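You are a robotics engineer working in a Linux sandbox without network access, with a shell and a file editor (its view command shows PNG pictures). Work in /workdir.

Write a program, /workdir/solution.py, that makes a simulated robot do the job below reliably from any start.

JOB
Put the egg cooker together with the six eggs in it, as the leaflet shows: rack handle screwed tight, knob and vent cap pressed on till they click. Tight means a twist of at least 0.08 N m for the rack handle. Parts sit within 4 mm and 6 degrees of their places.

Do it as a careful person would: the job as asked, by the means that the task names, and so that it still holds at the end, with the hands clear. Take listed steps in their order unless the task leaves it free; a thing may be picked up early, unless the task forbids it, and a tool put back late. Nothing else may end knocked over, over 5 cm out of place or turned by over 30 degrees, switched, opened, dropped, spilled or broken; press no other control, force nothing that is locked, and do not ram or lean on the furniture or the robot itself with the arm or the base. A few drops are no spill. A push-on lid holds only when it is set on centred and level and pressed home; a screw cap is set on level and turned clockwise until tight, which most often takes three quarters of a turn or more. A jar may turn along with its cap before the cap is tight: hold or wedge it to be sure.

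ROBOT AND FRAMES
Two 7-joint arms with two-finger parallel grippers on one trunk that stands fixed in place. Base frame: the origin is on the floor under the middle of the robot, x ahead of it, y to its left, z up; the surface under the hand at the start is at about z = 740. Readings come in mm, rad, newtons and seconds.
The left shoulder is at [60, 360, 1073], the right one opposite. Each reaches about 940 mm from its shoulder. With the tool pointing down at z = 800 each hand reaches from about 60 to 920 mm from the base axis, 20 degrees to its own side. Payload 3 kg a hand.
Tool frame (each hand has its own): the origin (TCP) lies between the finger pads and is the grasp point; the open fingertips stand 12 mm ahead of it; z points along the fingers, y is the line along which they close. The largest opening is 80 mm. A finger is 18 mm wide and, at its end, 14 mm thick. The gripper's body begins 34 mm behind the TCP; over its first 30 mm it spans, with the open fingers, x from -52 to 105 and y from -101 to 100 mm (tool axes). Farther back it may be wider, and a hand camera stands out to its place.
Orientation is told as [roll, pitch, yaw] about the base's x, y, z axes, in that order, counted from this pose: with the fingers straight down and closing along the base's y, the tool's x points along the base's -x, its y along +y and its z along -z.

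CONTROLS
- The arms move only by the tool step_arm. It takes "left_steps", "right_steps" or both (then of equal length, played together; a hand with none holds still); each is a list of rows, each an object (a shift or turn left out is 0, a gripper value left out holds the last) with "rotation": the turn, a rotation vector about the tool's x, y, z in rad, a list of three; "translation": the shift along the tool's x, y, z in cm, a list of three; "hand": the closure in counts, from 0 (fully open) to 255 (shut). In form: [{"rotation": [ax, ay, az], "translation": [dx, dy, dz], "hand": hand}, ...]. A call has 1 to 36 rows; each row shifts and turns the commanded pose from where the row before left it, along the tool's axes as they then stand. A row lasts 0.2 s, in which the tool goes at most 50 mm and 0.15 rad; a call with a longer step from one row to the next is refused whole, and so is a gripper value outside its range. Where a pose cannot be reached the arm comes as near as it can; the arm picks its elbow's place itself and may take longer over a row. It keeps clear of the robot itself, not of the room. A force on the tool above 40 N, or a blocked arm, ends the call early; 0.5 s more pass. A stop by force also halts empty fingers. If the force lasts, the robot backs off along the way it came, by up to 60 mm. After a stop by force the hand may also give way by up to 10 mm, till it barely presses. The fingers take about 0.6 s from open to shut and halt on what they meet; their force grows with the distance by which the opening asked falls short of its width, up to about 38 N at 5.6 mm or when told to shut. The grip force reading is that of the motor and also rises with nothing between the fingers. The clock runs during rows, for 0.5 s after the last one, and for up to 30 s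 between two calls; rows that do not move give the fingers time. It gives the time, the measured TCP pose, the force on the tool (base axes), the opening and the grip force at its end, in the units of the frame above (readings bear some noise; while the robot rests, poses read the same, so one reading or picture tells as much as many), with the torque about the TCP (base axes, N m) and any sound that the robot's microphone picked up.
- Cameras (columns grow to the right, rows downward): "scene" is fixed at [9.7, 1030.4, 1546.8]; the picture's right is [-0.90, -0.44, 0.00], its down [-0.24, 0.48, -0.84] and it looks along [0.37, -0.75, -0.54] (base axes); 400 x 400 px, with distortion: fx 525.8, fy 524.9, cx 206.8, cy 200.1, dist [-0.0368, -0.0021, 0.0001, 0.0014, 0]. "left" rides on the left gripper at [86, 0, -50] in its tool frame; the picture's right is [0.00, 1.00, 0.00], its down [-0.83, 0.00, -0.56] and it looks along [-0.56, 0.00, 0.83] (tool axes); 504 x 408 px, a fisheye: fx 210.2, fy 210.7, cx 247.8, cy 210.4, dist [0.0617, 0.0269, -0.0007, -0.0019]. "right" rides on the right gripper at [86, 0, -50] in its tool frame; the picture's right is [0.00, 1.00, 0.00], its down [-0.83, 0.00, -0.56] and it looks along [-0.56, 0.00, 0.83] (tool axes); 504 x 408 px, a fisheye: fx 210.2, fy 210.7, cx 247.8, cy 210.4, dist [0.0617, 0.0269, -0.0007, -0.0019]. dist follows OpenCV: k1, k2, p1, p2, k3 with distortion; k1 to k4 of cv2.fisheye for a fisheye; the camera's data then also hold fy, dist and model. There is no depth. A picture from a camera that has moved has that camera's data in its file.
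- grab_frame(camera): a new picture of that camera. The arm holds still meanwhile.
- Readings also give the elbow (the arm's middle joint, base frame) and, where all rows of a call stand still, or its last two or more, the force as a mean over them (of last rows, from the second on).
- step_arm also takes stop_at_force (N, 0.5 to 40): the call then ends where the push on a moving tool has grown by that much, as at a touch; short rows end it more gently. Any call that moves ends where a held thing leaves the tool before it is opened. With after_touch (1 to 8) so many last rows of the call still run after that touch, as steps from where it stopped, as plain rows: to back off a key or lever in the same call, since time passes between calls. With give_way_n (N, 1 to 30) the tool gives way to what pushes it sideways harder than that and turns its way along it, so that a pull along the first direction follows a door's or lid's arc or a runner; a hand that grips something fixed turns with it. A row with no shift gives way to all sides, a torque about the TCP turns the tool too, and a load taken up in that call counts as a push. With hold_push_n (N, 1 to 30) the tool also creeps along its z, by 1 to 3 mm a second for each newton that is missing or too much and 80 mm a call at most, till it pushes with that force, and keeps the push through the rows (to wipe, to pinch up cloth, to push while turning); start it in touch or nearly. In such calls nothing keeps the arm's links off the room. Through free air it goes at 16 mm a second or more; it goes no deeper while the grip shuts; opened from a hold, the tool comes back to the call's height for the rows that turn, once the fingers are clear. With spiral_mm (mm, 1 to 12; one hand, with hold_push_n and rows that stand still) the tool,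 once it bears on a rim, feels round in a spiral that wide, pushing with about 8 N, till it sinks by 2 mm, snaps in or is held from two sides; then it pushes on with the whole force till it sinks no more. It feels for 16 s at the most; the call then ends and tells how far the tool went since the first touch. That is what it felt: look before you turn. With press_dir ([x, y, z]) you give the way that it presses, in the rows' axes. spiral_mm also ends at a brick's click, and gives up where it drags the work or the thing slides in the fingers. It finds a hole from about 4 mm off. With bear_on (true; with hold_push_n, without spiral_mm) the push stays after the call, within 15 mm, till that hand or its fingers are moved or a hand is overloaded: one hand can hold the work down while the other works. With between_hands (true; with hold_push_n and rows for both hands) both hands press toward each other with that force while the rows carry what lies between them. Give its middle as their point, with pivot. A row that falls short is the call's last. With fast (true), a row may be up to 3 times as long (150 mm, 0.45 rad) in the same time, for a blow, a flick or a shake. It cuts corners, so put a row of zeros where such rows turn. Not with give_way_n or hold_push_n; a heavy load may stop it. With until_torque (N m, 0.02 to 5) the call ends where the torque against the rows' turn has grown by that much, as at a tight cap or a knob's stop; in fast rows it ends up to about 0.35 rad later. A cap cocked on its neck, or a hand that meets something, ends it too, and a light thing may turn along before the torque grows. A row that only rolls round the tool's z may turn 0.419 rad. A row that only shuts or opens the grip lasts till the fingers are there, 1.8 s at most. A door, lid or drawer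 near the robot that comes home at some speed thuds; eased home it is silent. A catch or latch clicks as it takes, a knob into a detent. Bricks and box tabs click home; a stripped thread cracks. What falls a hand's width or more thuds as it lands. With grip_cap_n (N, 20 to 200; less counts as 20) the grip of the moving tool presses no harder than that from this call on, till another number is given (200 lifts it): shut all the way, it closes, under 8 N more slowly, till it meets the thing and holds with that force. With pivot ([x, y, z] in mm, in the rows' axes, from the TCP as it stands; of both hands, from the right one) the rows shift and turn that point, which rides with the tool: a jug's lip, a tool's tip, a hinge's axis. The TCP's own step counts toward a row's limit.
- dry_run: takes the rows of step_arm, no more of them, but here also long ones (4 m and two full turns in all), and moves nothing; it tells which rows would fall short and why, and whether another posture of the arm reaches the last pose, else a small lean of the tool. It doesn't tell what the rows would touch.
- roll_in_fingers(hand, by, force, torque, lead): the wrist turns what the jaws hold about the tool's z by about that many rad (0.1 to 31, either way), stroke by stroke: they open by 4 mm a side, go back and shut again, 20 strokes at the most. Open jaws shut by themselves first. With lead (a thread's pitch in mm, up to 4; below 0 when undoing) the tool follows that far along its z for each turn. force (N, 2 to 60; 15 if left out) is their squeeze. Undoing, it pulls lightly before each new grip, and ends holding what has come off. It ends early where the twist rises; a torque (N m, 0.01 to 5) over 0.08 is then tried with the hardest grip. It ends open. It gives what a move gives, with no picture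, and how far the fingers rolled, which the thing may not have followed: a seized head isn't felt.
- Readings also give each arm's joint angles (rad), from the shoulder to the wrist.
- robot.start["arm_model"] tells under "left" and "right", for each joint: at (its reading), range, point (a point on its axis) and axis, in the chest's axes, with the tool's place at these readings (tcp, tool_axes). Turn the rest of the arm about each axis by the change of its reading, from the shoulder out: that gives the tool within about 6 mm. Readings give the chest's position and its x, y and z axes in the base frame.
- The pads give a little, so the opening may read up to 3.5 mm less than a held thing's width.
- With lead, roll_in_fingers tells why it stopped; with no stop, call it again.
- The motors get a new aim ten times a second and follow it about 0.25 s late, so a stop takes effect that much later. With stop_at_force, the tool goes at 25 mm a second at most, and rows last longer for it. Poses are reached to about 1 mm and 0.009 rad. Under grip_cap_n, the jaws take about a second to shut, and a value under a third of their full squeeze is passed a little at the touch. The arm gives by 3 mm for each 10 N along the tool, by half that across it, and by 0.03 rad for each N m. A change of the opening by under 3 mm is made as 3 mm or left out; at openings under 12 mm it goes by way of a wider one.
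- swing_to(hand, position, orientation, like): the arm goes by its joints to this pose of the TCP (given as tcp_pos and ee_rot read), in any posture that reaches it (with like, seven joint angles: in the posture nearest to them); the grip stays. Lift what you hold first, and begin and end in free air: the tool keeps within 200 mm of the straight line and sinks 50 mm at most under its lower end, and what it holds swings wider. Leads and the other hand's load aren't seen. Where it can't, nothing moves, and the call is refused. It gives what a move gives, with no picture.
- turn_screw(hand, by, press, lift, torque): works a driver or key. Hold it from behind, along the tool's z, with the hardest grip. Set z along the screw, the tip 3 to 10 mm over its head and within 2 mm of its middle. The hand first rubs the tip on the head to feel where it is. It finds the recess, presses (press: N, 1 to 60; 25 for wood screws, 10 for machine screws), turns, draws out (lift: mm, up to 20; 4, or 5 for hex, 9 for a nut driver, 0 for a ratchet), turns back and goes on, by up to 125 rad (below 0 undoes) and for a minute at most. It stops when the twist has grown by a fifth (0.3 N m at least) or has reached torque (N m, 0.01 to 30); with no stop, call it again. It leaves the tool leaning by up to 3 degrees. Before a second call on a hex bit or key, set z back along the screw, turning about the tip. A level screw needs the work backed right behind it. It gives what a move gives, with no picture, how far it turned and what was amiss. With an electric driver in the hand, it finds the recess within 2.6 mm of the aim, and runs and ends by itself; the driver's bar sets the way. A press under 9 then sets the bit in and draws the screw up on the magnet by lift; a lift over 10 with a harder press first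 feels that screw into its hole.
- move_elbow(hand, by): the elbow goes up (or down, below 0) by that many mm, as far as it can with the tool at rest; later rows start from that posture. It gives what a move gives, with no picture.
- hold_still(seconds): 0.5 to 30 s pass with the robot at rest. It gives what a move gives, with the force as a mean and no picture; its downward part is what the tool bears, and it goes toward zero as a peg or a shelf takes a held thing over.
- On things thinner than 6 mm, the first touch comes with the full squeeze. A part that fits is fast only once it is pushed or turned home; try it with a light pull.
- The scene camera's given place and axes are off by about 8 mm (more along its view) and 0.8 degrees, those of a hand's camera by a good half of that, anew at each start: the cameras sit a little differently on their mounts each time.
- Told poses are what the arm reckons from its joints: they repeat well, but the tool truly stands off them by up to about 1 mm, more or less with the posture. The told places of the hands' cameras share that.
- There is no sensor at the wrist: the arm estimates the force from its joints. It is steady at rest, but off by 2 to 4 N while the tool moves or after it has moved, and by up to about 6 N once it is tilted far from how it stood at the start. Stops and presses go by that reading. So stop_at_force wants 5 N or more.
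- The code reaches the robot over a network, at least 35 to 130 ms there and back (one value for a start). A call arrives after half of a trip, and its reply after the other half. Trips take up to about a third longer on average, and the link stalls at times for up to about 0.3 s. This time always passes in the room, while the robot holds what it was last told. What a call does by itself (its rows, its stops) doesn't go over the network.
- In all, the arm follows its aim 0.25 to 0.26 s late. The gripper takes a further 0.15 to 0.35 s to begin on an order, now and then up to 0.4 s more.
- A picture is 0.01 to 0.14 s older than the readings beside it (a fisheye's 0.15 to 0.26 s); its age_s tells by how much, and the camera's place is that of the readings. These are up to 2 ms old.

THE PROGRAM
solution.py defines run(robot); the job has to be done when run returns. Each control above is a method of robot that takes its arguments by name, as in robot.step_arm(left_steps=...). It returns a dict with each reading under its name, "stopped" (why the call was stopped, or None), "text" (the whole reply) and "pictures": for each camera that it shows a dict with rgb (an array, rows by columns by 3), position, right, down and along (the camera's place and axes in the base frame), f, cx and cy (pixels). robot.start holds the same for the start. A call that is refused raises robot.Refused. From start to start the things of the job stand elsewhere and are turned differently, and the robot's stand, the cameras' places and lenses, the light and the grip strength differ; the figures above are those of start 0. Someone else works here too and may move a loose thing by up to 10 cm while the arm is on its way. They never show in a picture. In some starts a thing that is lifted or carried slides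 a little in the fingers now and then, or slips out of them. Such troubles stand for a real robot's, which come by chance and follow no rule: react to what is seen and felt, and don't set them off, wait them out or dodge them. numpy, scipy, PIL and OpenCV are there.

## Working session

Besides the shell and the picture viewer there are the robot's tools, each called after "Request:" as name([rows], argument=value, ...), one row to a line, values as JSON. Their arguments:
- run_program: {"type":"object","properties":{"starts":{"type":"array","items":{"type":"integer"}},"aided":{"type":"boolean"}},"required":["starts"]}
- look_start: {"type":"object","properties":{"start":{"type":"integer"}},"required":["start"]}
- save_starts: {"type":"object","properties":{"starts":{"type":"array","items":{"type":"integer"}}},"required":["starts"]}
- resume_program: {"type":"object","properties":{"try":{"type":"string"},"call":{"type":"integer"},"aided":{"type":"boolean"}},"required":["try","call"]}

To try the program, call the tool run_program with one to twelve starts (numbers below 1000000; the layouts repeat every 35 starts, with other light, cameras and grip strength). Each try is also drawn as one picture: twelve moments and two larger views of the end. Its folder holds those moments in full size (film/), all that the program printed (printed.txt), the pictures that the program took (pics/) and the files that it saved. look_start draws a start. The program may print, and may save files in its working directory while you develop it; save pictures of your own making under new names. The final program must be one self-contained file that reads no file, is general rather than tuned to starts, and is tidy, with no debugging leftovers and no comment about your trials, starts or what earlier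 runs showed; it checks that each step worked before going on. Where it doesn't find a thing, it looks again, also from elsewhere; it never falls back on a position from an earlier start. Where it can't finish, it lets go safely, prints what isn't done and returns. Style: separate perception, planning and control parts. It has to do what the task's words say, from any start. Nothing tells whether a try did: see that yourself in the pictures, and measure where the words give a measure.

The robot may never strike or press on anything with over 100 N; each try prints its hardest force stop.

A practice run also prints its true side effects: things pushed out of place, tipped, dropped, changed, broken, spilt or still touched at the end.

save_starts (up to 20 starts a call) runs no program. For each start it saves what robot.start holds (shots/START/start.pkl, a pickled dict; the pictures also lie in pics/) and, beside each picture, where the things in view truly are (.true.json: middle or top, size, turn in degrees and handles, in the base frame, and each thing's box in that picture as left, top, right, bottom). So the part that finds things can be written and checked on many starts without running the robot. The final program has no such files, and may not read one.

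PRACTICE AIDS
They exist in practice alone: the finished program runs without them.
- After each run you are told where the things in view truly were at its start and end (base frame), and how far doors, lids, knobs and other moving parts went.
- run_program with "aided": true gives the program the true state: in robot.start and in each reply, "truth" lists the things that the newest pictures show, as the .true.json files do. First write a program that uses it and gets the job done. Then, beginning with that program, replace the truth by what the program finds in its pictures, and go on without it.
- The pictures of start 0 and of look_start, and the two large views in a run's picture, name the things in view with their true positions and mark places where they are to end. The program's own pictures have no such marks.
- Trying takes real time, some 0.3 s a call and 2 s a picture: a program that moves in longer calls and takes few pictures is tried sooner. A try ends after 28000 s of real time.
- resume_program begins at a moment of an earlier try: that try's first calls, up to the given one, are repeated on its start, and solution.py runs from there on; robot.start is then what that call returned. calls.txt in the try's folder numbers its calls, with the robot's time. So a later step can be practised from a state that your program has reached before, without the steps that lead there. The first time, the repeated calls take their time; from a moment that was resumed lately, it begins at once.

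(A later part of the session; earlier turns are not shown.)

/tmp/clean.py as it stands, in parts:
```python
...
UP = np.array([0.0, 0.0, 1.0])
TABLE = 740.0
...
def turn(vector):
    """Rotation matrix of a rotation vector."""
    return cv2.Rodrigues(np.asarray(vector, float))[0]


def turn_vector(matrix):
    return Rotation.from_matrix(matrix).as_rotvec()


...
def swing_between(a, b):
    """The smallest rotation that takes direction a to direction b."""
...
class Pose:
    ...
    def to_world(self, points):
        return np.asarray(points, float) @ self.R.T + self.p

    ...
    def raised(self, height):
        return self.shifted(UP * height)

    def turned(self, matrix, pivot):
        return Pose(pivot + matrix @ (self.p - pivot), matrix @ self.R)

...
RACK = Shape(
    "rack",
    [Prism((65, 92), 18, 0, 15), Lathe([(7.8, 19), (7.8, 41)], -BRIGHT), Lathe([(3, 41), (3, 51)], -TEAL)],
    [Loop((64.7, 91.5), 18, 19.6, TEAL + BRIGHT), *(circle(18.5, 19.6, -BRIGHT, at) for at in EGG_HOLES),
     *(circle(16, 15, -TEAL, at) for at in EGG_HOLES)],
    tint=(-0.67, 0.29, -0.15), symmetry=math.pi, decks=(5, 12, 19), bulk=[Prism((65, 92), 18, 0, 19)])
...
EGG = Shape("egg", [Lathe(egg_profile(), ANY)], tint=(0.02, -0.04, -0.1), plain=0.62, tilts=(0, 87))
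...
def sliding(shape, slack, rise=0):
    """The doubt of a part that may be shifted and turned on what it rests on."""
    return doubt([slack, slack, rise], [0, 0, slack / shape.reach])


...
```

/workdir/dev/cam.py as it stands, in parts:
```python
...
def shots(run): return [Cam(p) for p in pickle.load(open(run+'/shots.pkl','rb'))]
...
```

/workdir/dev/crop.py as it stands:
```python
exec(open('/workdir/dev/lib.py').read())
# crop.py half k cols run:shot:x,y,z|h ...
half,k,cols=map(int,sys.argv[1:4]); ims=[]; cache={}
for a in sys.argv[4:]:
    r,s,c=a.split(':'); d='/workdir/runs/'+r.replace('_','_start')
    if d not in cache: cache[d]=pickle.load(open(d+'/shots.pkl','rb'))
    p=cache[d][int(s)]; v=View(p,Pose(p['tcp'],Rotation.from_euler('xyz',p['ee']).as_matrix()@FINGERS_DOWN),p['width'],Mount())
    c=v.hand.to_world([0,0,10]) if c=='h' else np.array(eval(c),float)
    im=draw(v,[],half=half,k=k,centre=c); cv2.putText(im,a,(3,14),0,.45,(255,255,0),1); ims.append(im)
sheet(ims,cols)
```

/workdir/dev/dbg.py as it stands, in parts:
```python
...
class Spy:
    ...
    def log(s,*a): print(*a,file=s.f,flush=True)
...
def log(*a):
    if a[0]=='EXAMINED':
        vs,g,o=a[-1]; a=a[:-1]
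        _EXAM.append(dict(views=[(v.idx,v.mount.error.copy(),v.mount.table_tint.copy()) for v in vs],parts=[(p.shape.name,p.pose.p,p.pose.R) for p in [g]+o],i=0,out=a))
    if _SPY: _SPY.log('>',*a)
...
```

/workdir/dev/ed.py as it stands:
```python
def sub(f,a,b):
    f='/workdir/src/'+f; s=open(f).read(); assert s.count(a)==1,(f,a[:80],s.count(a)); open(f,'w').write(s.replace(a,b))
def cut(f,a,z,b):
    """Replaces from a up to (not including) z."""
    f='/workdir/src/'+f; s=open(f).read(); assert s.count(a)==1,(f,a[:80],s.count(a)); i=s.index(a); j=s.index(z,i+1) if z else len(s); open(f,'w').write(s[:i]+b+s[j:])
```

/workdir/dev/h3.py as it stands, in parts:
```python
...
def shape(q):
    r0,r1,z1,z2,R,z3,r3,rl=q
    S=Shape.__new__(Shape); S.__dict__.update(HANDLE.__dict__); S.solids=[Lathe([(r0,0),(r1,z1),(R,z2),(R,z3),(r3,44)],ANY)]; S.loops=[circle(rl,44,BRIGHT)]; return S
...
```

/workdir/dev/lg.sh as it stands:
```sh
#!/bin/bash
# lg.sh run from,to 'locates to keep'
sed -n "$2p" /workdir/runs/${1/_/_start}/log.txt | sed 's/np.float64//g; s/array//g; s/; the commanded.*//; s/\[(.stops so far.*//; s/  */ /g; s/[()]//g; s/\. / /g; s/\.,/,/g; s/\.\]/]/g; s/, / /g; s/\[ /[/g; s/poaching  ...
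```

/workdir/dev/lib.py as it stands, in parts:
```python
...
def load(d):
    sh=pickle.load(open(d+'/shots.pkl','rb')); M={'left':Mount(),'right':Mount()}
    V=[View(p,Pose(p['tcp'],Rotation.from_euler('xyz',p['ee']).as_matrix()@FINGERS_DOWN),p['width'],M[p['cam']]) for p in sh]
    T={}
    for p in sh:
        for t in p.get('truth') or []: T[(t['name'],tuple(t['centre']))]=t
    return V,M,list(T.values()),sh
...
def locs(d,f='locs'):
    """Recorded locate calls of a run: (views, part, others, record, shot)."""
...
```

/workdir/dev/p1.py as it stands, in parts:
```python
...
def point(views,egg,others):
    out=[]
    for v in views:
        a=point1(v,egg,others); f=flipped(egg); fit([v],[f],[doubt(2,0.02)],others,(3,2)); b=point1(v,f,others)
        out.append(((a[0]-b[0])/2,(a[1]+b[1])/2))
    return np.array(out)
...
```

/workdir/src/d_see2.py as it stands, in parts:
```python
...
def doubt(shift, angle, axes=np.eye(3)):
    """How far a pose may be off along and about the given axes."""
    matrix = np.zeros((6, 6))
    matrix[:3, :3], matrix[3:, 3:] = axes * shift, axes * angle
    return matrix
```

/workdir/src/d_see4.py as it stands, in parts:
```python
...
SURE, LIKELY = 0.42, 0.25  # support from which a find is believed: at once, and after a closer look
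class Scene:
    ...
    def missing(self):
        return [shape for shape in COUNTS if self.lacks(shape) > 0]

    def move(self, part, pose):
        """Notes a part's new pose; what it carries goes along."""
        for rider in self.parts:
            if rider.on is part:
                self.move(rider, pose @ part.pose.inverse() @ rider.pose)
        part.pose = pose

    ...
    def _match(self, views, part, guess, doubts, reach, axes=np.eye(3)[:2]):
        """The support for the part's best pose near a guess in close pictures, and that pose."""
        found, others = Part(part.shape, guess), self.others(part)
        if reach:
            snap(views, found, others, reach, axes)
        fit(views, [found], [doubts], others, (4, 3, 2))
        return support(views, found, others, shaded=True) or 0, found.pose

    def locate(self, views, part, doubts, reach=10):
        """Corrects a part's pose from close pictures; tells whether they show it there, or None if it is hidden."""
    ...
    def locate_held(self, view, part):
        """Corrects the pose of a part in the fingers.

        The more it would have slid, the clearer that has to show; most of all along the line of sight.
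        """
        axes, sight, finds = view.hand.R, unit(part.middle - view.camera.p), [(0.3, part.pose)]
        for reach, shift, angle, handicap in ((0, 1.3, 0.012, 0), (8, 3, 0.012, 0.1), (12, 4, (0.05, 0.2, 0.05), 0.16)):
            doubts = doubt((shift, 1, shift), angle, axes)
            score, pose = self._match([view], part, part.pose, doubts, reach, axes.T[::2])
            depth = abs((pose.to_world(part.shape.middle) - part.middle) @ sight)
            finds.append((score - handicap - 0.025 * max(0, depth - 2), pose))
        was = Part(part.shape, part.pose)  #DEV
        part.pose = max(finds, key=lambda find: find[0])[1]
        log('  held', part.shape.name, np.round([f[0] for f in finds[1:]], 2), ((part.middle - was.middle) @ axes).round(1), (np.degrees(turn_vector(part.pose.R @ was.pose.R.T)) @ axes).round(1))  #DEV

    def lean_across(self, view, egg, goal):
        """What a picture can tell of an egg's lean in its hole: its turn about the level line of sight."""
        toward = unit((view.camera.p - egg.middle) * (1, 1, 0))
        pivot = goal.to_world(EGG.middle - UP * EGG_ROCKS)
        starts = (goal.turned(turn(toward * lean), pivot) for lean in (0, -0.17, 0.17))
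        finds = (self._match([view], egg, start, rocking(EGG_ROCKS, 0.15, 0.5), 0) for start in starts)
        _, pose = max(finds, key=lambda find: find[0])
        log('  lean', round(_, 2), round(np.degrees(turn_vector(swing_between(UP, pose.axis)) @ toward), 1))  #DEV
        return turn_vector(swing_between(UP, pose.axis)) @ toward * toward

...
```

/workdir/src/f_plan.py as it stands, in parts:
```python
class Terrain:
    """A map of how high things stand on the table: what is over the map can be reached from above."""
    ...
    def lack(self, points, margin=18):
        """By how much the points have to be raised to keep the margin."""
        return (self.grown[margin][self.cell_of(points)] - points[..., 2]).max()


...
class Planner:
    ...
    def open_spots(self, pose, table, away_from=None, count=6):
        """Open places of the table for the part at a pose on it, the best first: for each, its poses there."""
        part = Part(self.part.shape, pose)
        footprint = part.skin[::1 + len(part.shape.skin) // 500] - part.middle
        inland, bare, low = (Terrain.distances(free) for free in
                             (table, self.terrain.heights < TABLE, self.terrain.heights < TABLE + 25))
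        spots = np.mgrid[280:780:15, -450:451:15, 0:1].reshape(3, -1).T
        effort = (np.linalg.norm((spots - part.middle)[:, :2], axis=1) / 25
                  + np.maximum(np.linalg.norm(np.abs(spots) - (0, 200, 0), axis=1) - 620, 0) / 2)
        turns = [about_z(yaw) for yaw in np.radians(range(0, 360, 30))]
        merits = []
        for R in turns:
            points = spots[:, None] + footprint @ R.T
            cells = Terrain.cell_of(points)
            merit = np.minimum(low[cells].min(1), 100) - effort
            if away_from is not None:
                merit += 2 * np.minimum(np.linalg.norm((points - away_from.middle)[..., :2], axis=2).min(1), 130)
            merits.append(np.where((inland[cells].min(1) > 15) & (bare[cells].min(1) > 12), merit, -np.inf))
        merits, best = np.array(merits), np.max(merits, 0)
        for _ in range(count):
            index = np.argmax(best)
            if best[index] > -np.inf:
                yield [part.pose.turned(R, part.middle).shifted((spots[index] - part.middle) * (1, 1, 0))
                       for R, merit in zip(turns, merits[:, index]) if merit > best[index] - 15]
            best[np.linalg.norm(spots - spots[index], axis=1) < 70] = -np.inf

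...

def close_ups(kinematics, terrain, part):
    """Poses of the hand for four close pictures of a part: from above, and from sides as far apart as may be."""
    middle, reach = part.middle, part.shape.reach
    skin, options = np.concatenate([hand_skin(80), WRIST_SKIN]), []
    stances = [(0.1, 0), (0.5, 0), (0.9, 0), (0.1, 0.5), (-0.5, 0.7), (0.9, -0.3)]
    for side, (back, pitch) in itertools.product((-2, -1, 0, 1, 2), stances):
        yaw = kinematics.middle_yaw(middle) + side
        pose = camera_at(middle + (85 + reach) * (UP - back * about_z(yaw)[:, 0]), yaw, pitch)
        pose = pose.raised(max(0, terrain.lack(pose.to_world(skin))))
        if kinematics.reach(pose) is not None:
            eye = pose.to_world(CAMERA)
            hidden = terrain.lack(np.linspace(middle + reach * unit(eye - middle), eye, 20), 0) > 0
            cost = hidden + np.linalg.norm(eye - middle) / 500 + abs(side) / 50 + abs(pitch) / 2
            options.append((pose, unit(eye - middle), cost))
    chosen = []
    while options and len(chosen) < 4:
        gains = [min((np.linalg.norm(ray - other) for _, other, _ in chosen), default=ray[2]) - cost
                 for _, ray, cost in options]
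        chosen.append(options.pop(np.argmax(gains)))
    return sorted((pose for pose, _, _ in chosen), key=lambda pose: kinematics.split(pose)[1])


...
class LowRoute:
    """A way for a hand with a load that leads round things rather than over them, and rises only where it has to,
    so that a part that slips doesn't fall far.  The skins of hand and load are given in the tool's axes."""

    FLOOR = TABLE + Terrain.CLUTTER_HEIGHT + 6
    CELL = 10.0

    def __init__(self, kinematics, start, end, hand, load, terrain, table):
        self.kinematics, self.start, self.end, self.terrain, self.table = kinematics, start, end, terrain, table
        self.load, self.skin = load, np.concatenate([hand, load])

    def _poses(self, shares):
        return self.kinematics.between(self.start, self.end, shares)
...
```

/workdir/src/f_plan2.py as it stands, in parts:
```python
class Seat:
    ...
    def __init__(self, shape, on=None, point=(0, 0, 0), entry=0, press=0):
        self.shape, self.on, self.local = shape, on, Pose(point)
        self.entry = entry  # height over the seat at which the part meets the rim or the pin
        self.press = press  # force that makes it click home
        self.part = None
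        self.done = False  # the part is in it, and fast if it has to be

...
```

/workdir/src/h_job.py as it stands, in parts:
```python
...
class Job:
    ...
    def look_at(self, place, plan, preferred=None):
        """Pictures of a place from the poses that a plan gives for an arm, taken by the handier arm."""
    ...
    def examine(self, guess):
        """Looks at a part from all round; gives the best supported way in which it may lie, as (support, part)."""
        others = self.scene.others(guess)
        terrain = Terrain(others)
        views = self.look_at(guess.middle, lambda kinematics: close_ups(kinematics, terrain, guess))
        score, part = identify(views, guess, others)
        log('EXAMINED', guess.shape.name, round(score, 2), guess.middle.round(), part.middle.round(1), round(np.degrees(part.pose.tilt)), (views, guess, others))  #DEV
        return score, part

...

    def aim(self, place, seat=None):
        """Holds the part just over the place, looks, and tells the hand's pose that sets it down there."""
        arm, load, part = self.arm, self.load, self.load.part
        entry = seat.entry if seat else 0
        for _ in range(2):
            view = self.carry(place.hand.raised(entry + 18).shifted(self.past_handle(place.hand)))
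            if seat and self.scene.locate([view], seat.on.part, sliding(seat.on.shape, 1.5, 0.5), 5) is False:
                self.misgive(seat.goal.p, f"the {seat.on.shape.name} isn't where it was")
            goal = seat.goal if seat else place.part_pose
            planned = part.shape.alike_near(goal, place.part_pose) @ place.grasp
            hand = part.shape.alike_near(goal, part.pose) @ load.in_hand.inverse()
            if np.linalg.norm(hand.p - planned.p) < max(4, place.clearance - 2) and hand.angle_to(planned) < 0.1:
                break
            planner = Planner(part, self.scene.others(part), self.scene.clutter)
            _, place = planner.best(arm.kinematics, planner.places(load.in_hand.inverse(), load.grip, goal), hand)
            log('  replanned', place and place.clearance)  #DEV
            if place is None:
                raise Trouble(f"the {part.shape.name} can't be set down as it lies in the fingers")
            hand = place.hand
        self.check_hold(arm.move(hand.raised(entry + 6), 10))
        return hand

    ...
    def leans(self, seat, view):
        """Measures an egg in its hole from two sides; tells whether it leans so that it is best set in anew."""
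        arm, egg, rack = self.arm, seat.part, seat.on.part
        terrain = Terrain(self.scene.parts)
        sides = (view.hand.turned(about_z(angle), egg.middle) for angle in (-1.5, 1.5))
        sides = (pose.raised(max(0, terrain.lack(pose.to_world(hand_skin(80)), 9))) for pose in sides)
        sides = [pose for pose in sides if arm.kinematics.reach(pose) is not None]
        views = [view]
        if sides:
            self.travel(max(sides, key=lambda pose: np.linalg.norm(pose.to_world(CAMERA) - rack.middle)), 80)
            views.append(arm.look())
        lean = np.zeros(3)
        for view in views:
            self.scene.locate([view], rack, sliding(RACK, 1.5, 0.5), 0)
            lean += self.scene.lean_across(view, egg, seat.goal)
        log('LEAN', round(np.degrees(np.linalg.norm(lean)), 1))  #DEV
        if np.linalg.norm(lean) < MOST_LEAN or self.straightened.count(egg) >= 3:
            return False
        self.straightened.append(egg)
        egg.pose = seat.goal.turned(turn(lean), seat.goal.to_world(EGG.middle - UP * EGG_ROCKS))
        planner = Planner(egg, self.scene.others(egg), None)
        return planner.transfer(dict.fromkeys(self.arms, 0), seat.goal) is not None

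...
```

```bash
cd /workdir; python3 - <<'EOF'
import pickle,numpy as np
sh=pickle.load(open('/workdir/runs/025_start105/shots.pkl','rb'))
print([(i,p['cam'][0],np.round(p['tcp'])) for i,p in enumerate(sh) if i in (5,66,49,54,71,72,75,96)])
EOF
python3 dev/crop.py 130 1 4 025_105:5:380,-450,760 025_105:45:380,-450,760 025_105:49:380,-450,760 025_105:55:380,-450,760 025_105:66:380,-450,760 025_105:71:380,-450,760 025_105:75:380,-450,760 025_105:96:380,-450,760
```

```text
[(5, 'r', array([ 431., -340., 1008.])), (49, 'r', array([ 370., -393.,  822.])), (54, 'r', array([ 374., -393.,  829.])), (66, 'r', array([ 391., -380., 1009.])), (71, 'r', array([ 398., -402.,  831.])), (72, 'r', array([ 429., -345.,  832.])), (75, 'l', array([ 370., -391.,  822.])), (96, 'r', array([ 410., -360., 1009.]))]
```

View /workdir/v/a.png

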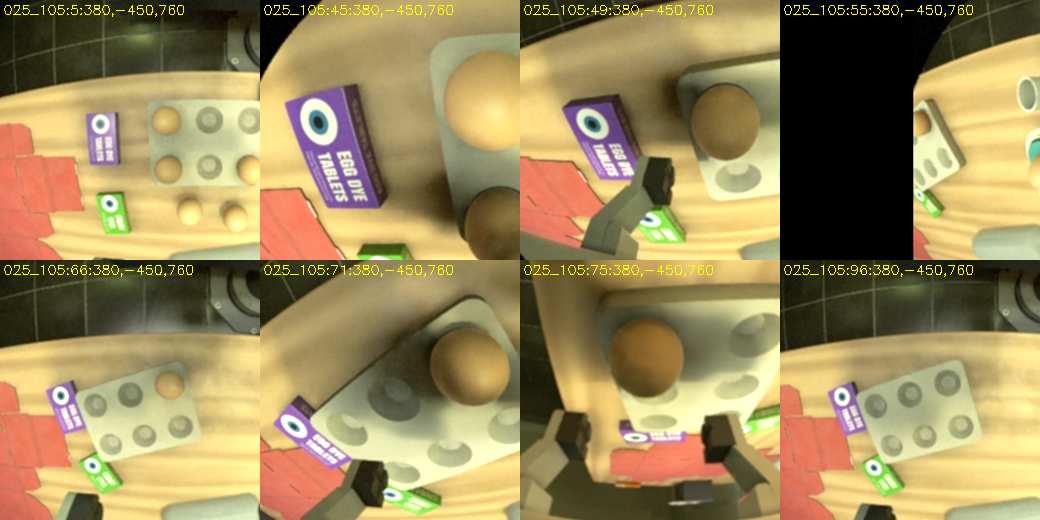

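```bash
cd /workdir; dev/lg.sh 025_89 1,900 'zzz' 150 | grep -v "ENDS" | tail -n +10 | cut -c1-170 | head -60; grep -n "heard\|overload\|force on the tool" runs/025_start89/log.txt | cut -c1-230 | head -12; cat dev/x_drop.py | head -30
```

```text
[21][22] threaded 3.3 [0.7 0.4 3.3]
[23] SEATED rack handle True [-0.7 -0.1 3.6] 0.8 q3 0.07
[24] roll 18.885 True [458.2 -9 860.1] None
[25] plan egg seat left 19.4 [4.5 [370 -283 776] 10 -65 4.5 [422 -9 818] 10 -153]
[26-28] SEATED egg True [0.4 0.2 0.83] 1.5 q3 0.562
[29] plan egg seat left 17.4 [3.0 [370 -221 775] 10 -58 3.0 [493 -13 818] 10 -33]
[30] INJECT egg [433 -157 794] fall 26 None
[31][32] guesses vent cap [1.28 [380 -153 751] 1 0.39 [507 -524 756] 93 0.24 [425 -522 755] 75 0.18 [458 -523 758] 87]
[33][34] T! stopped in row 2 right hand: the force on the tool passed its limit at 43 N the readings are from after the stop
[35][36] guesses vent cap [1.23 [380 -152 751] 3 0.32 [511 -515 748] 124 0.25 [425 -522 755] 74 0.14 [461 -526 751] 14]
[37][38] T! stopped in row 13 right hand: the force on the tool passed its limit at 40 N the readings are from after the stop
[39][40] guesses vent cap [1.22 [379 -153 751] 1 0.39 [513 -524 752] 115 0.25 [425 -523 755] 75 0.18 [462 -525 751] 169]
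[41][42] T! stopped in row 13 right hand: the force on the tool passed its limit at 40 N the readings are from after the stop
[43][44] guesses vent cap [1.25 [379 -152 751] 2 0.29 [506 -522 759] 55 0.29 [510 -514 749] 122 0.23 [428 -518 758] 21]
[45][46] T! stopped in row 13 right hand: the force on the tool passed its limit at 40 N the readings are from after the stop
[47][48] guesses vent cap [1.22 [380 -152 750] 2 0.5 [511 -525 756] 114 0.21 [425 -520 758] 75 0.13 [455 -526 756] 88]
[49][50] T! stopped in row 13 right hand: the force on the tool passed its limit at 40 N the readings are from after the stop
[51][52] guesses vent cap [1.32 [380 -153 750] 1 0.44 [514 -523 752] 118 0.22 [429 -528 752] 18 0.22 [502 -515 762] 161]
[53][54] T! stopped in row 13 right hand: the force on the tool passed its limit at 40 N the readings are from after the stop
[55][56] guesses vent cap [1.3 [379 -152 750] 2 0.37 [508 -522 753] 93 0.26 [430 -522 752] 150 0.19 [454 -525 756] 16]
[57][58] T! stopped in row 2 right hand: the force on the tool passed its limit at 46 N the readings are from after the stop
[59][60] guesses vent cap [1.22 [380 -152 750] 2 0.37 [508 -524 755] 94 0.25 [425 -522 754] 74 0.19 [452 -522 752] 36]
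[61-64] EXAMINED vent cap 0.8 [380 -152 750] [378.8 -151.8 748.1] 0
 guesses egg [0.27 [468 -153 757] 99 0.24 [465 -162 785] 6 0.16 [320 -325 770] 93 0.14 [572 -3 768] 10]
 EXAMINED egg 0.32 [468 -153 757] [457.4 -146.9 762.5] 80
[69-72] EXAMINED egg 0.37 [465 -162 785] [452.4 -159.6 786.1] 27
 EXAMINED egg 0.31 [320 -325 770] [311.3 -325.7 760.9] 94
[77-86] guesses egg [0.09 [897 237 779] 5]
 EXAMINED egg 0.26 [897 237 779] [911.6 242.1 759.3] 87
 plan egg seat left 17.2 [3.0 [441 -221 775] 10 -57 3.0 [494 -14 818] 10 -33]
[91] INJECT egg [480 -177 794] fall 26 None
[92][93] guesses egg [0.98 [509 -144 763] 80 0.2 [574 -99 763] 90 0.18 [321 -360 766] 82 0.1 [351 -107 771] 83]
 EXAMINED egg 0.75 [509 -144 763] [509.7 -141.4 762.8] 113
 EXAMINED egg 0.28 [574 -99 763] [586.5 -86.2 765.1] 90
 EXAMINED egg 0.32 [321 -360 766] [311.9 -357 763.6] 62
 EXAMINED egg 0.32 [351 -107 771] [351.4 -99.8 763.6] 67
[110-119] guesses egg [0.93 [508 -143 760] 81 0.12 [914 -272 760] 2 0.1 [343 -112 771] 83]
 EXAMINED egg 0.75 [508 -143 760] [509.7 -141.4 762.9] 113
 EXAMINED egg 0.25 [914 -272 760] [917.7 -254.1 764.6] 67
 plan egg seat right 17.9 [4.5 [369 -344 776] 10 0 3.0 [494 -13 818] 10 27]
[127] INJECT egg [379 -246 794] fall 26 None
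[128][129] guesses egg [0.7 [320 -248 770] 3 0.15 [315 -437 766] 99 0.15 [372 -392 769] 81]
 EXAMINED egg 0.72 [320 -248 770] [317.3 -247.8 765.8] 139
[134-137] EXAMINED egg 0.33 [315 -437 766] [303.6 -437.1 769.8] 20
 EXAMINED egg 0.34 [372 -392 769] [371.7 -399.7 756.7] 88
[142-151] guesses egg [0.11 [804 -255 767] 11 0.09 [906 -275 765] 14 0.08 [805 -298 764] 89]
 EXAMINED egg 0.33 [804 -255 767] [806.9 -255.1 777.3] 92
 EXAMINED egg 0.23 [906 -275 765] [915.2 -271.6 771.9] 97
 EXAMINED egg 0.23 [805 -298 764] [804.4 -286.1 770.7] 64
 plan egg seat right 23.7 [4.5 [441 -281 775] 0 11 12.0 [427 50 817] 0 77]
[164-166] SEATED egg True [-0.2 0.4 0.43] 0.6 q3 0.621
[167] plan egg SHIFT left 17.4 [9.0 [509 -140 766] 11 -59 4.5 [446 330 768] 11 -29]
[168] T! stopped in row 5 left hand: the held thing left the tool
[169][170] guesses egg [0.23 [587 11 763] 99 0.23 [622 -140 761] 117 0.17 [585 -91 764] 79 0.11 [355 -104 765] 92]
 EXAMINED egg 0.32 [587 11 763] [577.4 5.2 756.9] 111
 EXAMINED egg 0.2 [622 -140 761] [622.6 -145.5 762.4] 94
 EXAMINED egg 0.3 [585 -91 764] [587.8 -81.7 764.5] 90
[183-186] EXAMINED egg 0.33 [355 -104 765] [352.1 -97.5 761.7] 31
[187-196] guesses egg [0.16 [705 311 773] 11 0.12 [799 -265 772] 17]
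 EXAMINED egg 0.3 [705 311 773] [710 309 782.2] 99
51:#35 step r 6 {'hold_push_n': 24, 'press_dir': [-0.0059999640000648, -0.004999889167337706, 0.9999695003050406], 'spiral_mm': 3} t96.6 [351.6, 36.0, 787.1] [0.3, -0.3, 15.6] F [-0.3, -0.9, 1.5] w 27.2 g 35.0 stopped in row 6 (ri
209:#137 step r 2  t376.1 [382.3, -152.8, 806.7] [-2.1, -0.6, 77.9] F [-0.1, -0.1, 1.4] w 79.7 g 0.0 stopped in row 2 (right hand): the force on the tool passed its limit at 43 N (the readings are from after the stop); the command
210:> TROUBLE stopped in row 2 (right hand): the force on the tool passed its limit at 43 N (the readings are from after the stop); the commanded pose is now the measured one
228:#149 step r 13  t412.1 [380.3, -154.1, 808.8] [0.1, -0.1, 78.0] F [0.4, -1.2, 2.8] w 79.6 g 0.0 stopped in row 13 (right hand): the force on the tool passed its limit at 40 N (the readings are from after the stop); the command
229:> TROUBLE stopped in row 13 (right hand): the force on the tool passed its limit at 40 N (the readings are from after the stop); the commanded pose is now the measured one
247:#161 step r 13  t442.5 [380.9, -155.7, 808.1] [-0.2, 0.1, 78.0] F [-0.8, -0.9, 3.1] w 79.6 g 0.0 stopped in row 13 (right hand): the force on the tool passed its limit at 40 N (the readings are from after the stop); the comman
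248:> TROUBLE stopped in row 13 (right hand): the force on the tool passed its limit at 40 N (the readings are from after the stop); the commanded pose is now the measured one
266:#173 step r 13  t478.0 [378.9, -154.1, 808.3] [-0.2, -0.2, 78.3] F [-0.4, -0.5, 3.0] w 79.6 g 0.0 stopped in row 13 (right hand): the force on the tool passed its limit at 40 N (the readings are from after the stop); the comma
267:> TROUBLE stopped in row 13 (right hand): the force on the tool passed its limit at 40 N (the readings are from after the stop); the commanded pose is now the measured one
284:#184 step r 13  t508.1 [379.5, -155.5, 808.0] [-0.3, -0.1, 77.9] F [0.5, -0.6, 2.1] w 79.6 g 0.0 stopped in row 13 (right hand): the force on the tool passed its limit at 40 N (the readings are from after the stop); the comman
285:> TROUBLE stopped in row 13 (right hand): the force on the tool passed its limit at 40 N (the readings are from after the stop); the commanded pose is now the measured one
303:#196 step r 13  t544.1 [378.0, -154.0, 808.2] [-0.4, -0.1, 78.2] F [-0.6, -0.7, 1.5] w 79.6 g 0.1 stopped in row 13 (right hand): the force on the tool passed its limit at 40 N (the readings are from after the stop); the comma

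def run(robot):
    job = Job(robot); job.survey(); sc = job.scene
    hs = [22, 28, 33, 37, 41, 45]
    for h in hs:
        arms = {a: 0 for a in job.arms}
        move = next((m for e in sc.of(EGG) for m in Planner(e, sc.others(e), sc.clutter).shifts(arms, sc.table)), None)
        if move is None: break
        try:
            job.use(move.arm); job.take(move.part, move.pick)
            job.carry(move.place.hand.raised(h))
            fall = move.part.floor - TABLE
            job.arm.set_opening(70); r = job.arm.play([{}] * 5); 
            print('fall %.0f' % fall, [l.split('[(')[-1].strip() for l in open('log.txt').readlines()[-2:] if 'heard' in l])
            job.load = None; sc.parts.remove(move.part)
            sc.parts.append(Part(CUP, move.place.part_pose))
        except Trouble as t:
            print('trouble', t); job.load = None
```

```bash
cd /workdir; dev/lg.sh 025_89 1,60 'find|vent' 150 | cut -c1-150 | grep -i "cap\|plan\|guess" | head; n=$(grep -n "shot 168 " runs/025_start89/log.txt | cut -d: -f1); sed -n "$((n-2)),$((n+8))p" runs/025_start89/log.txt | sed 's/np.float64//g; s/array//g' | cut -c1-260; grep -n "force on the tool passed" -B6 -A3 runs/025_start109/log.txt | sed 's/np.float64//g; s/array//g' | cut -c1-200; grep -l "fall 4" runs/*/printed.txt | xargs cat
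```

```text
 find vent cap 0.91 [402.1 -156 747.4] 0.0
 plan timer knob seat right 26.0 [18.0 [718 6 757] 0 30 12.0 [352 36 786] 0 16]
 plan water beaker seat right 28.2 [18.0 [483 -161 796] 0 60 18.0 [345 -42 810] 0 16]
#490 step r 2  t1402.5 [400.2, -519.9, 1080.2] [-0.2, -0.1, 0.0] F [-0.4, 0.8, 0.3] w 79.7 g 0.1  [('stops so far', '7, the hardest at 46 N')]
#491 step l 25  t1408.2 [509.7, -141.2, 807.8] [-0.3, 11.5, -59.1] F [0.2, -0.3, 0.3] w 63.5 g 0.2  [('stops so far', '7, the hardest at 46 N')]
#492 shot 168 left 
>   locate egg 0.68 [ 0.4  0.3 -0.2] [ 0.  -0.   3.3]
#493 step l 2  t1409.5 [509.2, -140.0, 805.8] [-1.1, 12.2, -57.0] F [0.8, -0.3, 0.4] w 63.5 g 0.0  [('stops so far', '7, the hardest at 46 N')]
#494 step l 10 {'stop_at_force': 8} t1412.1 [510.0, -139.8, 764.8] [-1.1, 12.2, -56.5] F [1.2, -1.3, 0.2] w 63.5 g 0.0  [('stops so far', '7, the hardest at 46 N')]
#495 step l 1 {'grip_cap_n': 20} t1414.0 [510.0, -139.7, 764.8] [-1.1, 12.2, -56.5] F [1.3, -1.1, 0.3] w 52.3 g 20.9  [('stops so far', '7, the hardest at 46 N')]
#496 step l 4  t1415.5 [510.0, -139.2, 780.0] [-1.1, 12.2, -56.5] F [0.5, -0.7, -0.9] w 52.3 g 20.8  [('stops so far', '7, the hardest at 46 N')]
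#497 step l 34  t1417.5 [505.6, -105.1, 831.5] [-1.1, 12.2, -56.1] F [2.1, 0.3, 0.9] w 33.5 g 0.0 stopped in row 5 (left hand): the held thing left the tool; the commanded pose is now the measured one [('heard', 'crash'), ('stops so far', '7, the hardest at 46
> TROUBLE stopped in row 5 (left hand): the held thing left the tool; the commanded pose is now the measured one
#498 step l 1  t1418.3 [505.5, -104.9, 831.3] [-1.1, 12.2, -56.1] F [1.6, -0.9, 1.0] w 12.7 g 0.1  [('stops so far', '7, the hardest at 46 N')]
46->   held timer knob [0.87 0.82 0.71] [-1.4  0.   0. ] [-0.   0.2 -0. ]
47->   locate base 0.61 [-0.4  0.2  0.8] [0.  0.  0.1]
48-#33 step r 3  t91.0 [399.6, -9.2, 802.9] [0.1, -0.4, 23.0] F [-0.6, -1.6, -0.4] w 28.1 g 26.0  
49-#34 step r 16 {'stop_at_force': 5} t93.2 [400.1, -8.9, 795.1] [0.1, -0.3, 23.4] F [-1.7, -0.6, -0.1] w 28.1 g 26.1 stopped in row 8 (right hand): touch 
50-#35 step r 10 {'stop_at_force': 5} t95.1 [399.5, -8.7, 788.3] [0.1, -0.3, 23.5] F [-1.3, -1.3, 0.1] w 28.1 g 26.2 stopped in row 7 (right hand): touch 
51->   touch 1.5
52:#36 step r 6 {'hold_push_n': 24, 'press_dir': [0.004999979166692708, -0.001999973666735683, 0.9999855000517082], 'spiral_mm': 3} t103.8 [400.3, -11.3, 782.6] [-0.1, -0.3, 24.2] F [-3.1, -1.5, -0.1]
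53->   pressed True [ 1.1 -2.3 -4.2]
54-#37 step r 1  t105.0 [400.7, -10.2, 782.5] [0.0, -0.3, 24.2] F [-2.0, -0.4, -0.1] w 34.4 g 0.1  [('stops so far', '1, the hardest at 40 N')]
55-#38 step r 5  t106.5 [400.6, -10.3, 802.0] [0.0, -0.3, 24.2] F [-1.7, -0.5, -1.2] w 34.4 g 0.1  [('stops so far', '1, the hardest at 40 N')]
fall 49 ["'heard', 'crash')]"]
fall 58 ["'heard', 'crash')]"]
fall 67 ["'heard', 'crash')]"]
fall 73 ["'heard', 'crash')]"]
fall 82 ["'heard', 'crash')]"]
fall 90 ["'heard', 'crash')]"]
fall 48 ["'heard', 'crash')]"]
fall 56 ["'heard', 'crash')]"]
fall 64 ["'heard', 'crash')]"]
fall 74 ["'heard', 'crash')]"]
fall 81 ["'heard', 'crash')]"]
fall 90 ["'heard', 'crash')]"]
fall 24 []
fall 27 []
fall 34 []
fall 38 ["'heard', 'crash')]"]
fall 42 ["'heard', 'crash')]"]
fall 46 ["'heard', 'crash')]"]
fall 22 []
fall 30 []
fall 33 []
fall 37 ["'heard', 'crash')]"]
fall 40 ["'heard', 'crash')]"]
fall 45 ["'heard', 'crash')]"]
```

```bash
cd /workdir; cat dev/held.py | head -40
```

```text
exec(open('/workdir/dev/lib.py').read())
import re
TN={'egg':'fresh egg','vent cap':'steam vent cap','rack':'egg rack','lid':'cooker lid'}
out=[]
for d in sorted(glob.glob('/workdir/runs/019_*')+glob.glob('/workdir/runs/02[01]_*')):
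    sh=pickle.load(open(d+'/shots.pkl','rb')); Ls={}
    for L in pickle.load(open(d+'/locs.pkl','rb')):
        if len(L['views'])==1: Ls.setdefault(L['views'][0][0],L)
    for l in open(d+'/log.txt'):
        if ' shot ' in l: n=int(l.split()[2])
        m=re.match(r'>\s+held (.*?) \[',l)
        if not m or n not in Ls: continue
        a=[np.array(x.split(),float) for x in re.findall(r'\[([^\]]*)\]',l)]; p=sh[n]; H=Pose(p['tcp'],Rotation.from_euler('xyz',p['ee']).as_matrix()@FINGERS_DOWN)
        P=[Part(SH[x],Pose(q,R)) for x,q,R in Ls[n]['parts']]; part=min((q for q in P if q.shape.name==m[1]),key=lambda q:np.linalg.norm(q.middle-H.p))
        T=[t for t in p['truth'] or [] if t['name']==TN.get(m[1],m[1]) and np.linalg.norm(t['centre']-part.middle)<25]
        est=H.to_local(part.middle); true=H.to_local(T[0]['centre']) if T else None
        before=Part(part.shape,part.pose.turned(turn(H.R@np.radians(a[2])).T,part.middle).shifted(-H.R@a[1]))
        out.append(dict(d=d,n=n,name=m[1],est=est,before=est-a[1],true=true,pose=before.pose,L=Ls[n],i=P.index(part),tilt=T[0]['tilt'] if T else None))
pickle.dump([{**o,'pose':(o['pose'].p,o['pose'].R)} for o in out],open('/tmp/held.pkl','wb'))
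for name in SH:
    O=[o for o in out if o['name']==name and o['true'] is not None]
    if not O: continue
    b=np.array([o['true']-o['before'] for o in O]); e=np.array([o['true']-o['est'] for o in O])
    print(name,len(O),'of',sum(o['name']==name for o in out),'true-before med',np.median(b,0),'mad',1.5*np.median(abs(b-np.median(b,0)),0),'true-est med',np.median(e,0),'mad',1.5*np.median(abs(e-np.median(e,0)),0))
    for o,x,y in zip(O,b-np.median(b,0),e-np.median(e,0)):
        if max(np.linalg.norm(x),np.linalg.norm(y))>3: print('    ',o['d'][14:],o['n'],'slid',x.round(1),'left error',y.round(1),'tilt',o['tilt'])
```

```bash
cd /workdir; cat > /tmp/t.py <<'EOF'
import glob,pickle,numpy as np,collections
out=collections.defaultdict(list)
for d in sorted(glob.glob('/workdir/runs/02[0125]_*')):
    Ls=pickle.load(open(d+'/locs.pkl','rb')); z=collections.defaultdict(list)
    for L in Ls:
        n,p,R=L['parts'][L['i']]
        nom={'base':740,'rack':780,'upper tier':787.8,'lid':875.5}.get(n)
        if nom and abs(p[2]-nom)<15: z[n].append(p[2]-nom)
    for n in z: out[n].append(round(float(max(z[n],key=abs)),1))
for n in out: print(n,sorted(out[n]))
EOF
python3 /tmp/t.py
```

```text
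base [-0.7, -0.7, -0.4, -0.4, 0.0, 0.2, 0.3, 0.4, 0.4, 0.4, 0.4, 0.4, 0.4, 0.5, 0.5, 0.5, 0.5, 0.5, 0.6, 0.6, 0.6, 0.6, 0.6, 0.7, 0.7, 0.7, 0.7, 0.8, 0.8, 0.8, 0.8, 0.8, 0.8, 0.9, 0.9, 0.9, 1.0, 1.1, 1.1, 1.1, 1.1, 1.2, 1.2, 1.3, 1.5, 1.6]
rack [-10.8, -2.4, -1.6, -1.5, -1.5, -1.4, -1.3, -1.3, -1.2, -1.2, -1.2, -1.2, -1.1, -1.1, -0.9, -0.9, -0.8, -0.8, -0.8, -0.8, -0.6, -0.6, -0.6, -0.5, 0.1, 0.8, 0.8, 0.8, 0.9, 1.0, 1.0, 1.0, 1.0, 1.0, 1.1, 1.1, 1.2, 1.2, 1.2, 1.4, 1.4, 1.4, 1.6, 2.4, 5.4, 9.9]
upper tier [0.7, 0.7, 0.8, 0.8, 0.9, 1.0, 1.1, 1.1, 1.1, 1.1, 1.1, 1.2, 1.2, 1.2, 1.3, 1.3, 1.3, 1.3, 1.4, 1.4, 1.4, 1.5, 1.7, 1.7, 1.8, 1.9, 2.0, 2.0, 2.1, 2.1, 2.2, 2.9]
lid [-1.3, -0.8, -0.7, -0.7, -0.6, -0.6, -0.5, -0.4, -0.4, -0.3, -0.2, -0.2, -0.1, 0.3, 0.3, 0.4, 0.4, 0.5, 0.6, 0.6, 0.6, 0.7, 0.7, 0.8, 0.8, 0.9, 1.0, 1.1, 1.2, 1.8, 2.4]
```

```bash
cd /workdir; sed -i "s#glob.glob('/workdir/runs/019_\*')+glob.glob('/workdir/runs/02\[01\]_\*')#[d for d in glob.glob('/workdir/runs/02[01256789]_*') if os.path.getsize(d+'/shots.pkl')<200e6]#" dev/held.py; OMP_NUM_THREADS=1 python3 dev/held.py | sed 's/_start/_/' | cut -c1-150; cat dev/held2.py | head -30
```

```text
rack 42 of 42 true-before med [ 0.2  -0.03 -0.08] mad [0.6  0.36 0.59] true-est med [ 0.12 -0.14 -0.04] mad [0.64 0.54 0.52]
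upper tier 32 of 32 true-before med [-0.4   0.08  0.49] mad [0.84 0.57 0.52] true-est med [-0.74 -0.09  0.56] mad [0.74 0.54 0.45]
lid 32 of 32 true-before med [ 0.61  0.11 -0.47] mad [0.5  0.4  0.46] true-est med [ 0.54  0.   -0.28] mad [0.38 0.59 0.63]
poaching cup 129 of 129 true-before med [ 0.1  -0.01  0.22] mad [0.99 0.49 0.52] true-est med [ 0.   -0.01  0.57] mad [0.88 0.81 0.64]
     021_77 71 slid [ 2.3 -0.2  0.5] left error [ 2.2 -2.1 -0.6] tilt 0
     021_82 65 slid [ 2.3 -0.1 -0.8] left error [ 3.1 -0.1 -1.8] tilt 0
     021_83 75 slid [-2.   0.1 -5.3] left error [-1.2 -1.7 -0.4] tilt 1
     022_57 106 slid [-3.5 -0.6  1.6] left error [-2.3 -0.1  1.2] tilt 8
     022_71 103 slid [-2.2 -0.1  0.5] left error [-3.3 -0.9  1. ] tilt 1
     025_107 118 slid [-4. -0. -1.] left error [-2.8  0.5 -1.6] tilt 0
     025_111 123 slid [ 2.8 -0.5 -2. ] left error [ 1.8 -0.8 -2. ] tilt 0
water beaker 42 of 42 true-before med [ 0.26 -0.06  0.1 ] mad [1.16 0.56 0.36] true-est med [-0.11 -0.12  0.38] mad [0.66 0.55 0.72]
egg 235 of 235 true-before med [ 0.2  -0.01 -0.42] mad [1.1  0.39 0.72] true-est med [ 0.33 -0.15 -0.01] mad [0.94 0.69 0.53]
     021_83 41 slid [-4.6  0.5  9.3] left error [-0.4  1.3  0.2] tilt 8
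     022_56 47 slid [ 2.9 -0.1 -1.1] left error [ 1.8 -1.  -0.7] tilt 1
     022_71 55 slid [-0.5 -0.1 -0.7] left error [-3.4 -0.1 -0.1] tilt 1
     025_105 50 slid [-2.   0.  10.2] left error [-4.4  0.3 11.3] tilt 21
     025_105 51 slid [-3.9 -0.3 11.5] left error [-3.8 -0.1 11.3] tilt 21
     025_105 52 slid [-3.4 -0.4 10.8] left error [-5.7  0.5 11.6] tilt 20
     025_105 80 slid [-0.9  0.3  6.7] left error [ 0.7 -0.1 -0.2] tilt 18
     025_110 146 slid [-1.6  0.2  2.6] left error [-0.8  0.4 -0.2] tilt 7
     025_91 142 slid [ 1.4 -0.6 -0.6] left error [ 4.3 -0.3  0.8] tilt 16
rack handle 39 of 39 true-before med [ 0.02  0.17 -0.06] mad [1.27 0.43 0.58] true-est med [-0.1   0.    0.24] mad [1.18 0.81 0.88]
exec(open('/workdir/dev/lib.py').read())
O=pickle.load(open('/tmp/held.pkl','rb')); k=int(sys.argv[1]); R=[]
for d in sorted({o['d'] for o in O})[k::2]:
    sh=pickle.load(open(d+'/shots.pkl','rb'))
    for o in O:
        if o['d']!=d: continue
        i,e,t=o['L']['views'][0]; q=sh[i]; m=Mount(); m.error=e; m.table_tint=t; v=View(q,Pose(q['tcp'],Rotation.from_euler('xyz',q['ee']).as_matrix()@FINGERS_DOWN),q['width'],m)
        sc=Scene(); sc.parts=[Part(SH[n],Pose(p,R_)) for n,p,R_ in o['L']['parts']]; p=sc.parts[o['i']]; p.pose=Pose(*o['pose'])
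        sc.locate_held(v,p); o['new']=v.hand.to_local(p.middle); R.append(o)
pickle.dump(R,open('/tmp/held%d.pkl'%k,'wb'))
```

```bash
cd /workdir; cat > /tmp/e.py <<'EOF'
exec(open('/workdir/dev/ed.py').read())
cut('d_see4.py','''        for reach, shift, angle, handicap in ((0, 1.3''','''            depth = abs(''','''        slides = [(0, 1.3, 0.012, 0, 0), (8, 3, 0.012, 0, 0.1), (12, 4, (0.05, 0.2, 0.05), 0, 0.16)]
        slides += [(14, 4, 0.15, roll, 0.16) for roll in (-0.3, 0.3) if part.shape is EGG]
        for reach, shift, angle, roll, handicap in slides:
            start = part.pose.turned(turn(roll * axes[:, 0]), part.middle)
            score, pose = self._match([view], part, start, doubt((shift, 1, shift), angle, axes), reach, axes.T[::2])
''')
sub('f_plan.py','FLOOR = TABLE + Terrain.CLUTTER_HEIGHT + 6','FLOOR = TABLE + Terrain.CLUTTER_HEIGHT + 10')
EOF
python3 /tmp/e.py; sed -i "s/if o\['d'\]!=d: continue/if o['d']!=d or o['name']!='egg': continue/; s/o\['new'\]=v.hand.to_local(p.middle);/o['new']=v.hand.to_local(p.middle); o['ntilt']=np.degrees(p.pose.tilt);/" dev/held2.py; (OMP_NUM_THREADS=1 python3 dev/held2.py 0 & OMP_NUM_THREADS=1 python3 dev/held2.py 1; wait); python3 - <<'EOF'
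import pickle,numpy as np
R=pickle.load(open('/tmp/held0.pkl','rb'))+pickle.load(open('/tmp/held1.pkl','rb'))
for o in R:
    if np.linalg.norm(o['new']-o['est'])>1 or np.linalg.norm(o['new']-o['true'])>3.5: print(o['d'][14:],o['n'],(o['true']-o['est']).round(1),(o['true']-o['new']).round(1),o['tilt'],round(o['ntilt']))
print(len(R))
EOF
```

```text
025_start105 50 [-4.1  0.2 11.3] [ 1.7  0.3 -0.1] 21 21
025_start105 51 [-3.5 -0.2 11.2] [ 1.8 -0.  -0.3] 21 21
025_start105 52 [-5.4  0.4 11.6] [ 2.1 -0.3 -0.7] 20 20
025_start91 142 [ 4.6 -0.4  0.8] [ 4.6 -0.4  0.8] 16 1
235
```

```bash
cd /workdir; cat > /tmp/e.py <<'EOF'
exec(open('/workdir/dev/ed.py').read())
sub('f_plan2.py','''        self.entry = entry ''','''        self.level = on.level + point[2] if on else TABLE
        self.entry = entry ''')
sub('h_job.py','''    def aim(self, place, seat=None):''','''    def locate_carrier(self, view, seat, reach):
        """Measures the part that a seat is on, starting from its proper height, so that errors don't add up."""
        part = seat.on.part
        self.scene.move(part, part.pose.raised(seat.on.level - part.pose.p[2]))
        return self.scene.locate([view], part, sliding(part.shape, 1.5, 0.5), reach)

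    def aim(self, place, seat=None):''')
sub('h_job.py','''self.scene.locate([view], seat.on.part, sliding(seat.on.shape, 1.5, 0.5), 5) is False''','''self.locate_carrier(view, seat, 5) is False''')
sub('h_job.py','''            self.scene.locate([view], rack, sliding(RACK, 1.5, 0.5), 0)
''','''            self.locate_carrier(view, seat, 0)
''')
sub('d_see4.py','''        _, pose = max(finds, key=lambda find: find[0])
        log('  lean', round(_, 2), ''','''        score, pose = max(finds, key=lambda find: find[0])
        log('  lean', round(score, 2), ''')
sub('d_see4.py','''        return turn_vector(swing_between(UP, pose.axis)) @ toward * toward''','''        return (score > SURE) * turn_vector(swing_between(UP, pose.axis)) @ toward * toward''')
sub('f_plan.py','''def close_ups(kinematics, terrain, part):
    """Poses of the hand for four close pictures of a part: from above, and from sides as far apart as may be."""''',
'''def close_ups(kinematics, terrain, part, lowest):
    """Poses of the hand for four close pictures of a part: from above, and from sides as far apart as may be."""''')
sub('f_plan.py','''        pose = pose.raised(max(0, terrain.lack(pose.to_world(skin))))
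        if kinematics.reach(pose) is not None:
            eye''','''        points = pose.to_world(skin)
        pose = pose.raised(max(0, terrain.lack(points), lowest - points[:, 2].min()))
        if kinematics.reach(pose) is not None:
            eye''')
sub('h_job.py','''        views = self.look_at(guess.middle, lambda kinematics: close_ups(kinematics, terrain, guess))''',
'''        unseen = [max(shape.height, 2 * shape.radius) for shape in self.scene.missing() if not shape.decks]
        lowest = TABLE + Terrain.CLUTTER_HEIGHT + max(unseen, default=0) + 5
        views = self.look_at(guess.middle, lambda kinematics: close_ups(kinematics, terrain, guess, lowest))''')
sub('f_plan.py','''        effort = (np.linalg.norm((spots - part.middle)[:, :2], axis=1) / 25
''','''        effort = (np.linalg.norm((spots - part.middle)[:, :2], axis=1) / (4 if part.shape is EGG else 25)
''')
EOF
python3 /tmp/e.py; grep -h "> *lean" runs/02[125]*/log.txt | awk '{print int($3*10)/10}' | sort | uniq -c | tr '\n' ';'; echo; grep -h "plan egg SHIFT" runs/025*/log.txt | sed 's/array//g; s/  */ /g' | cut -c1-130; grep -c INJECT runs/025*/log.txt | sed 's/runs.025_start//; s/.log.txt//' | tr '\n' ' '; python3 dev/seat.py 'runs/025_*' | cut -c1-200
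```

```text
      1 0.3;      1 0.4;      1 0.5;      9 0.6;     65 0.7;    209 0.8;    121 0.9;
> plan egg SHIFT right 26.1 [(18.0, ([ 492., -115., 763.]), 2, 74), (18.0, ([430., 284., 761.]), 23, 74)]
> plan egg SHIFT left 22.6 [(12.0, ([465., 245., 760.]), 6, -22), (18.0, ([430., 285., 761.]), 6, 8)]
> plan egg SHIFT right 21.9 [(18.0, ([ 499., -144., 762.]), 10, 49), (18.0, ([445., 195., 761.]), 10, 49)]
> plan egg SHIFT right 21.0 [(12.0, ([ 473., -217., 766.]), 8, -45), (18.0, ([430., 134., 765.]), 10, -45)]
> plan egg SHIFT right 20.9 [(9.0, ([ 585., -223., 765.]), 5, 118), (18.0, ([460., 150., 764.]), 12, 148)]
> plan egg SHIFT left 23.0 [(18.0, ([461., 148., 763.]), 34, -64), (18.0, ([458., 149., 769.]), 50, -140)]
> plan egg SHIFT left 22.1 [(18.0, ([ 540., -130., 763.]), 19, -92), (12.0, ([535., 286., 761.]), 43, 59)]
> plan egg SHIFT left 17.4 [(9.0, ([ 509., -140., 766.]), 11, -59), (4.5, ([446., 330., 768.]), 11, -29)]
> plan egg SHIFT left 16.8 [(4.5, ([ 319., -249., 772.]), 12, -8), (12.0, ([340., 204., 765.]), 53, -90)]
> plan egg SHIFT right 13.0 [(4.5, ([ 465., -431., 762.]), 6, 4), (12.0, ([ 505., -390., 761.]), 8, 124)]
> plan egg SHIFT right 22.3 [(12.0, ([ 502., -391., 761.]), 2, -68), (18.0, ([355., 210., 761.]), 7, -38)]
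> plan egg SHIFT right 20.5 [(12.0, ([ 512., -134., 765.]), 22, 79), (18.0, ([ 431., -210., 764.]), 20, 139)]
> plan egg SHIFT right 20.3 [(12.0, ([ 353., -106., 765.]), 1, 60), (18.0, ([340., 314., 764.]), 20, 120)]
> plan egg SHIFT right 26.0 [(12.0, ([ 435., -264., 781.]), 2, -33), (18.0, ([416., 255., 761.]), 23, -33)]
> plan egg SHIFT left 24.7 [(6.0, ([421., 205., 762.]), 4, -34), (18.0, ([416., 255., 761.]), 13, -34)]
105:0 106:3 107:3 108:3 109:2 110:3 111:3 89:3 90:3 91:3 92:3 93:3 025_start105 beaker:22 rack:0 handle:0@843 egg:2,6,4,1,3,7
025_start106 beaker:0 rack:0 handle:0@843 egg:4,1,0,1,0,1 tier:0 cup:0,0,0,0 lid:0
025_start107 beaker:0 rack:0 handle:0@843 egg:1,0,1,1,1,1 tier:0 cup:0,0,0,0 lid:0
025_start108 beaker:0 rack:0 handle:0@843 egg:1,1,0,1,1,0,4 tier:0 cup:0,0,0,0 lid:0
025_start109 beaker:0 rack:0 handle:0@843 egg:1,0,1,0,5,1 tier:0 cup:0,0,0,0 lid:0
025_start110 beaker:0 rack:0 handle:0@843 egg:0,1,0,2,2,1 tier:0 cup:0,0,0,0 lid:0
025_start111 beaker:0 rack:0 handle:0@843 egg:1,1,1,1,2,2 tier:0 cup:0,0,0,0 lid:0
025_start89 beaker:0 rack:0 handle:0@843 egg:0,0,3,2
025_start90 beaker:0 rack:0 handle:0@843 egg:1,1,2,1,3,2,0 tier:0 cup:0,0,0,0 lid:0
025_start91 beaker:0 rack:0 handle:0@843 egg:2,1,2,2,2,2 tier:0 cup:0,0,0,0 lid:0
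025_start92 beaker:0 rack:0 handle:0@843 egg:1,0,1,1,0,1 tier:0 cup:0,0,0,0 lid:0
025_start93 beaker:0 rack:0 handle:0@843 egg:0,1,0,0,1,2 tier:0 cup:0,0,0,0 lid:0
```

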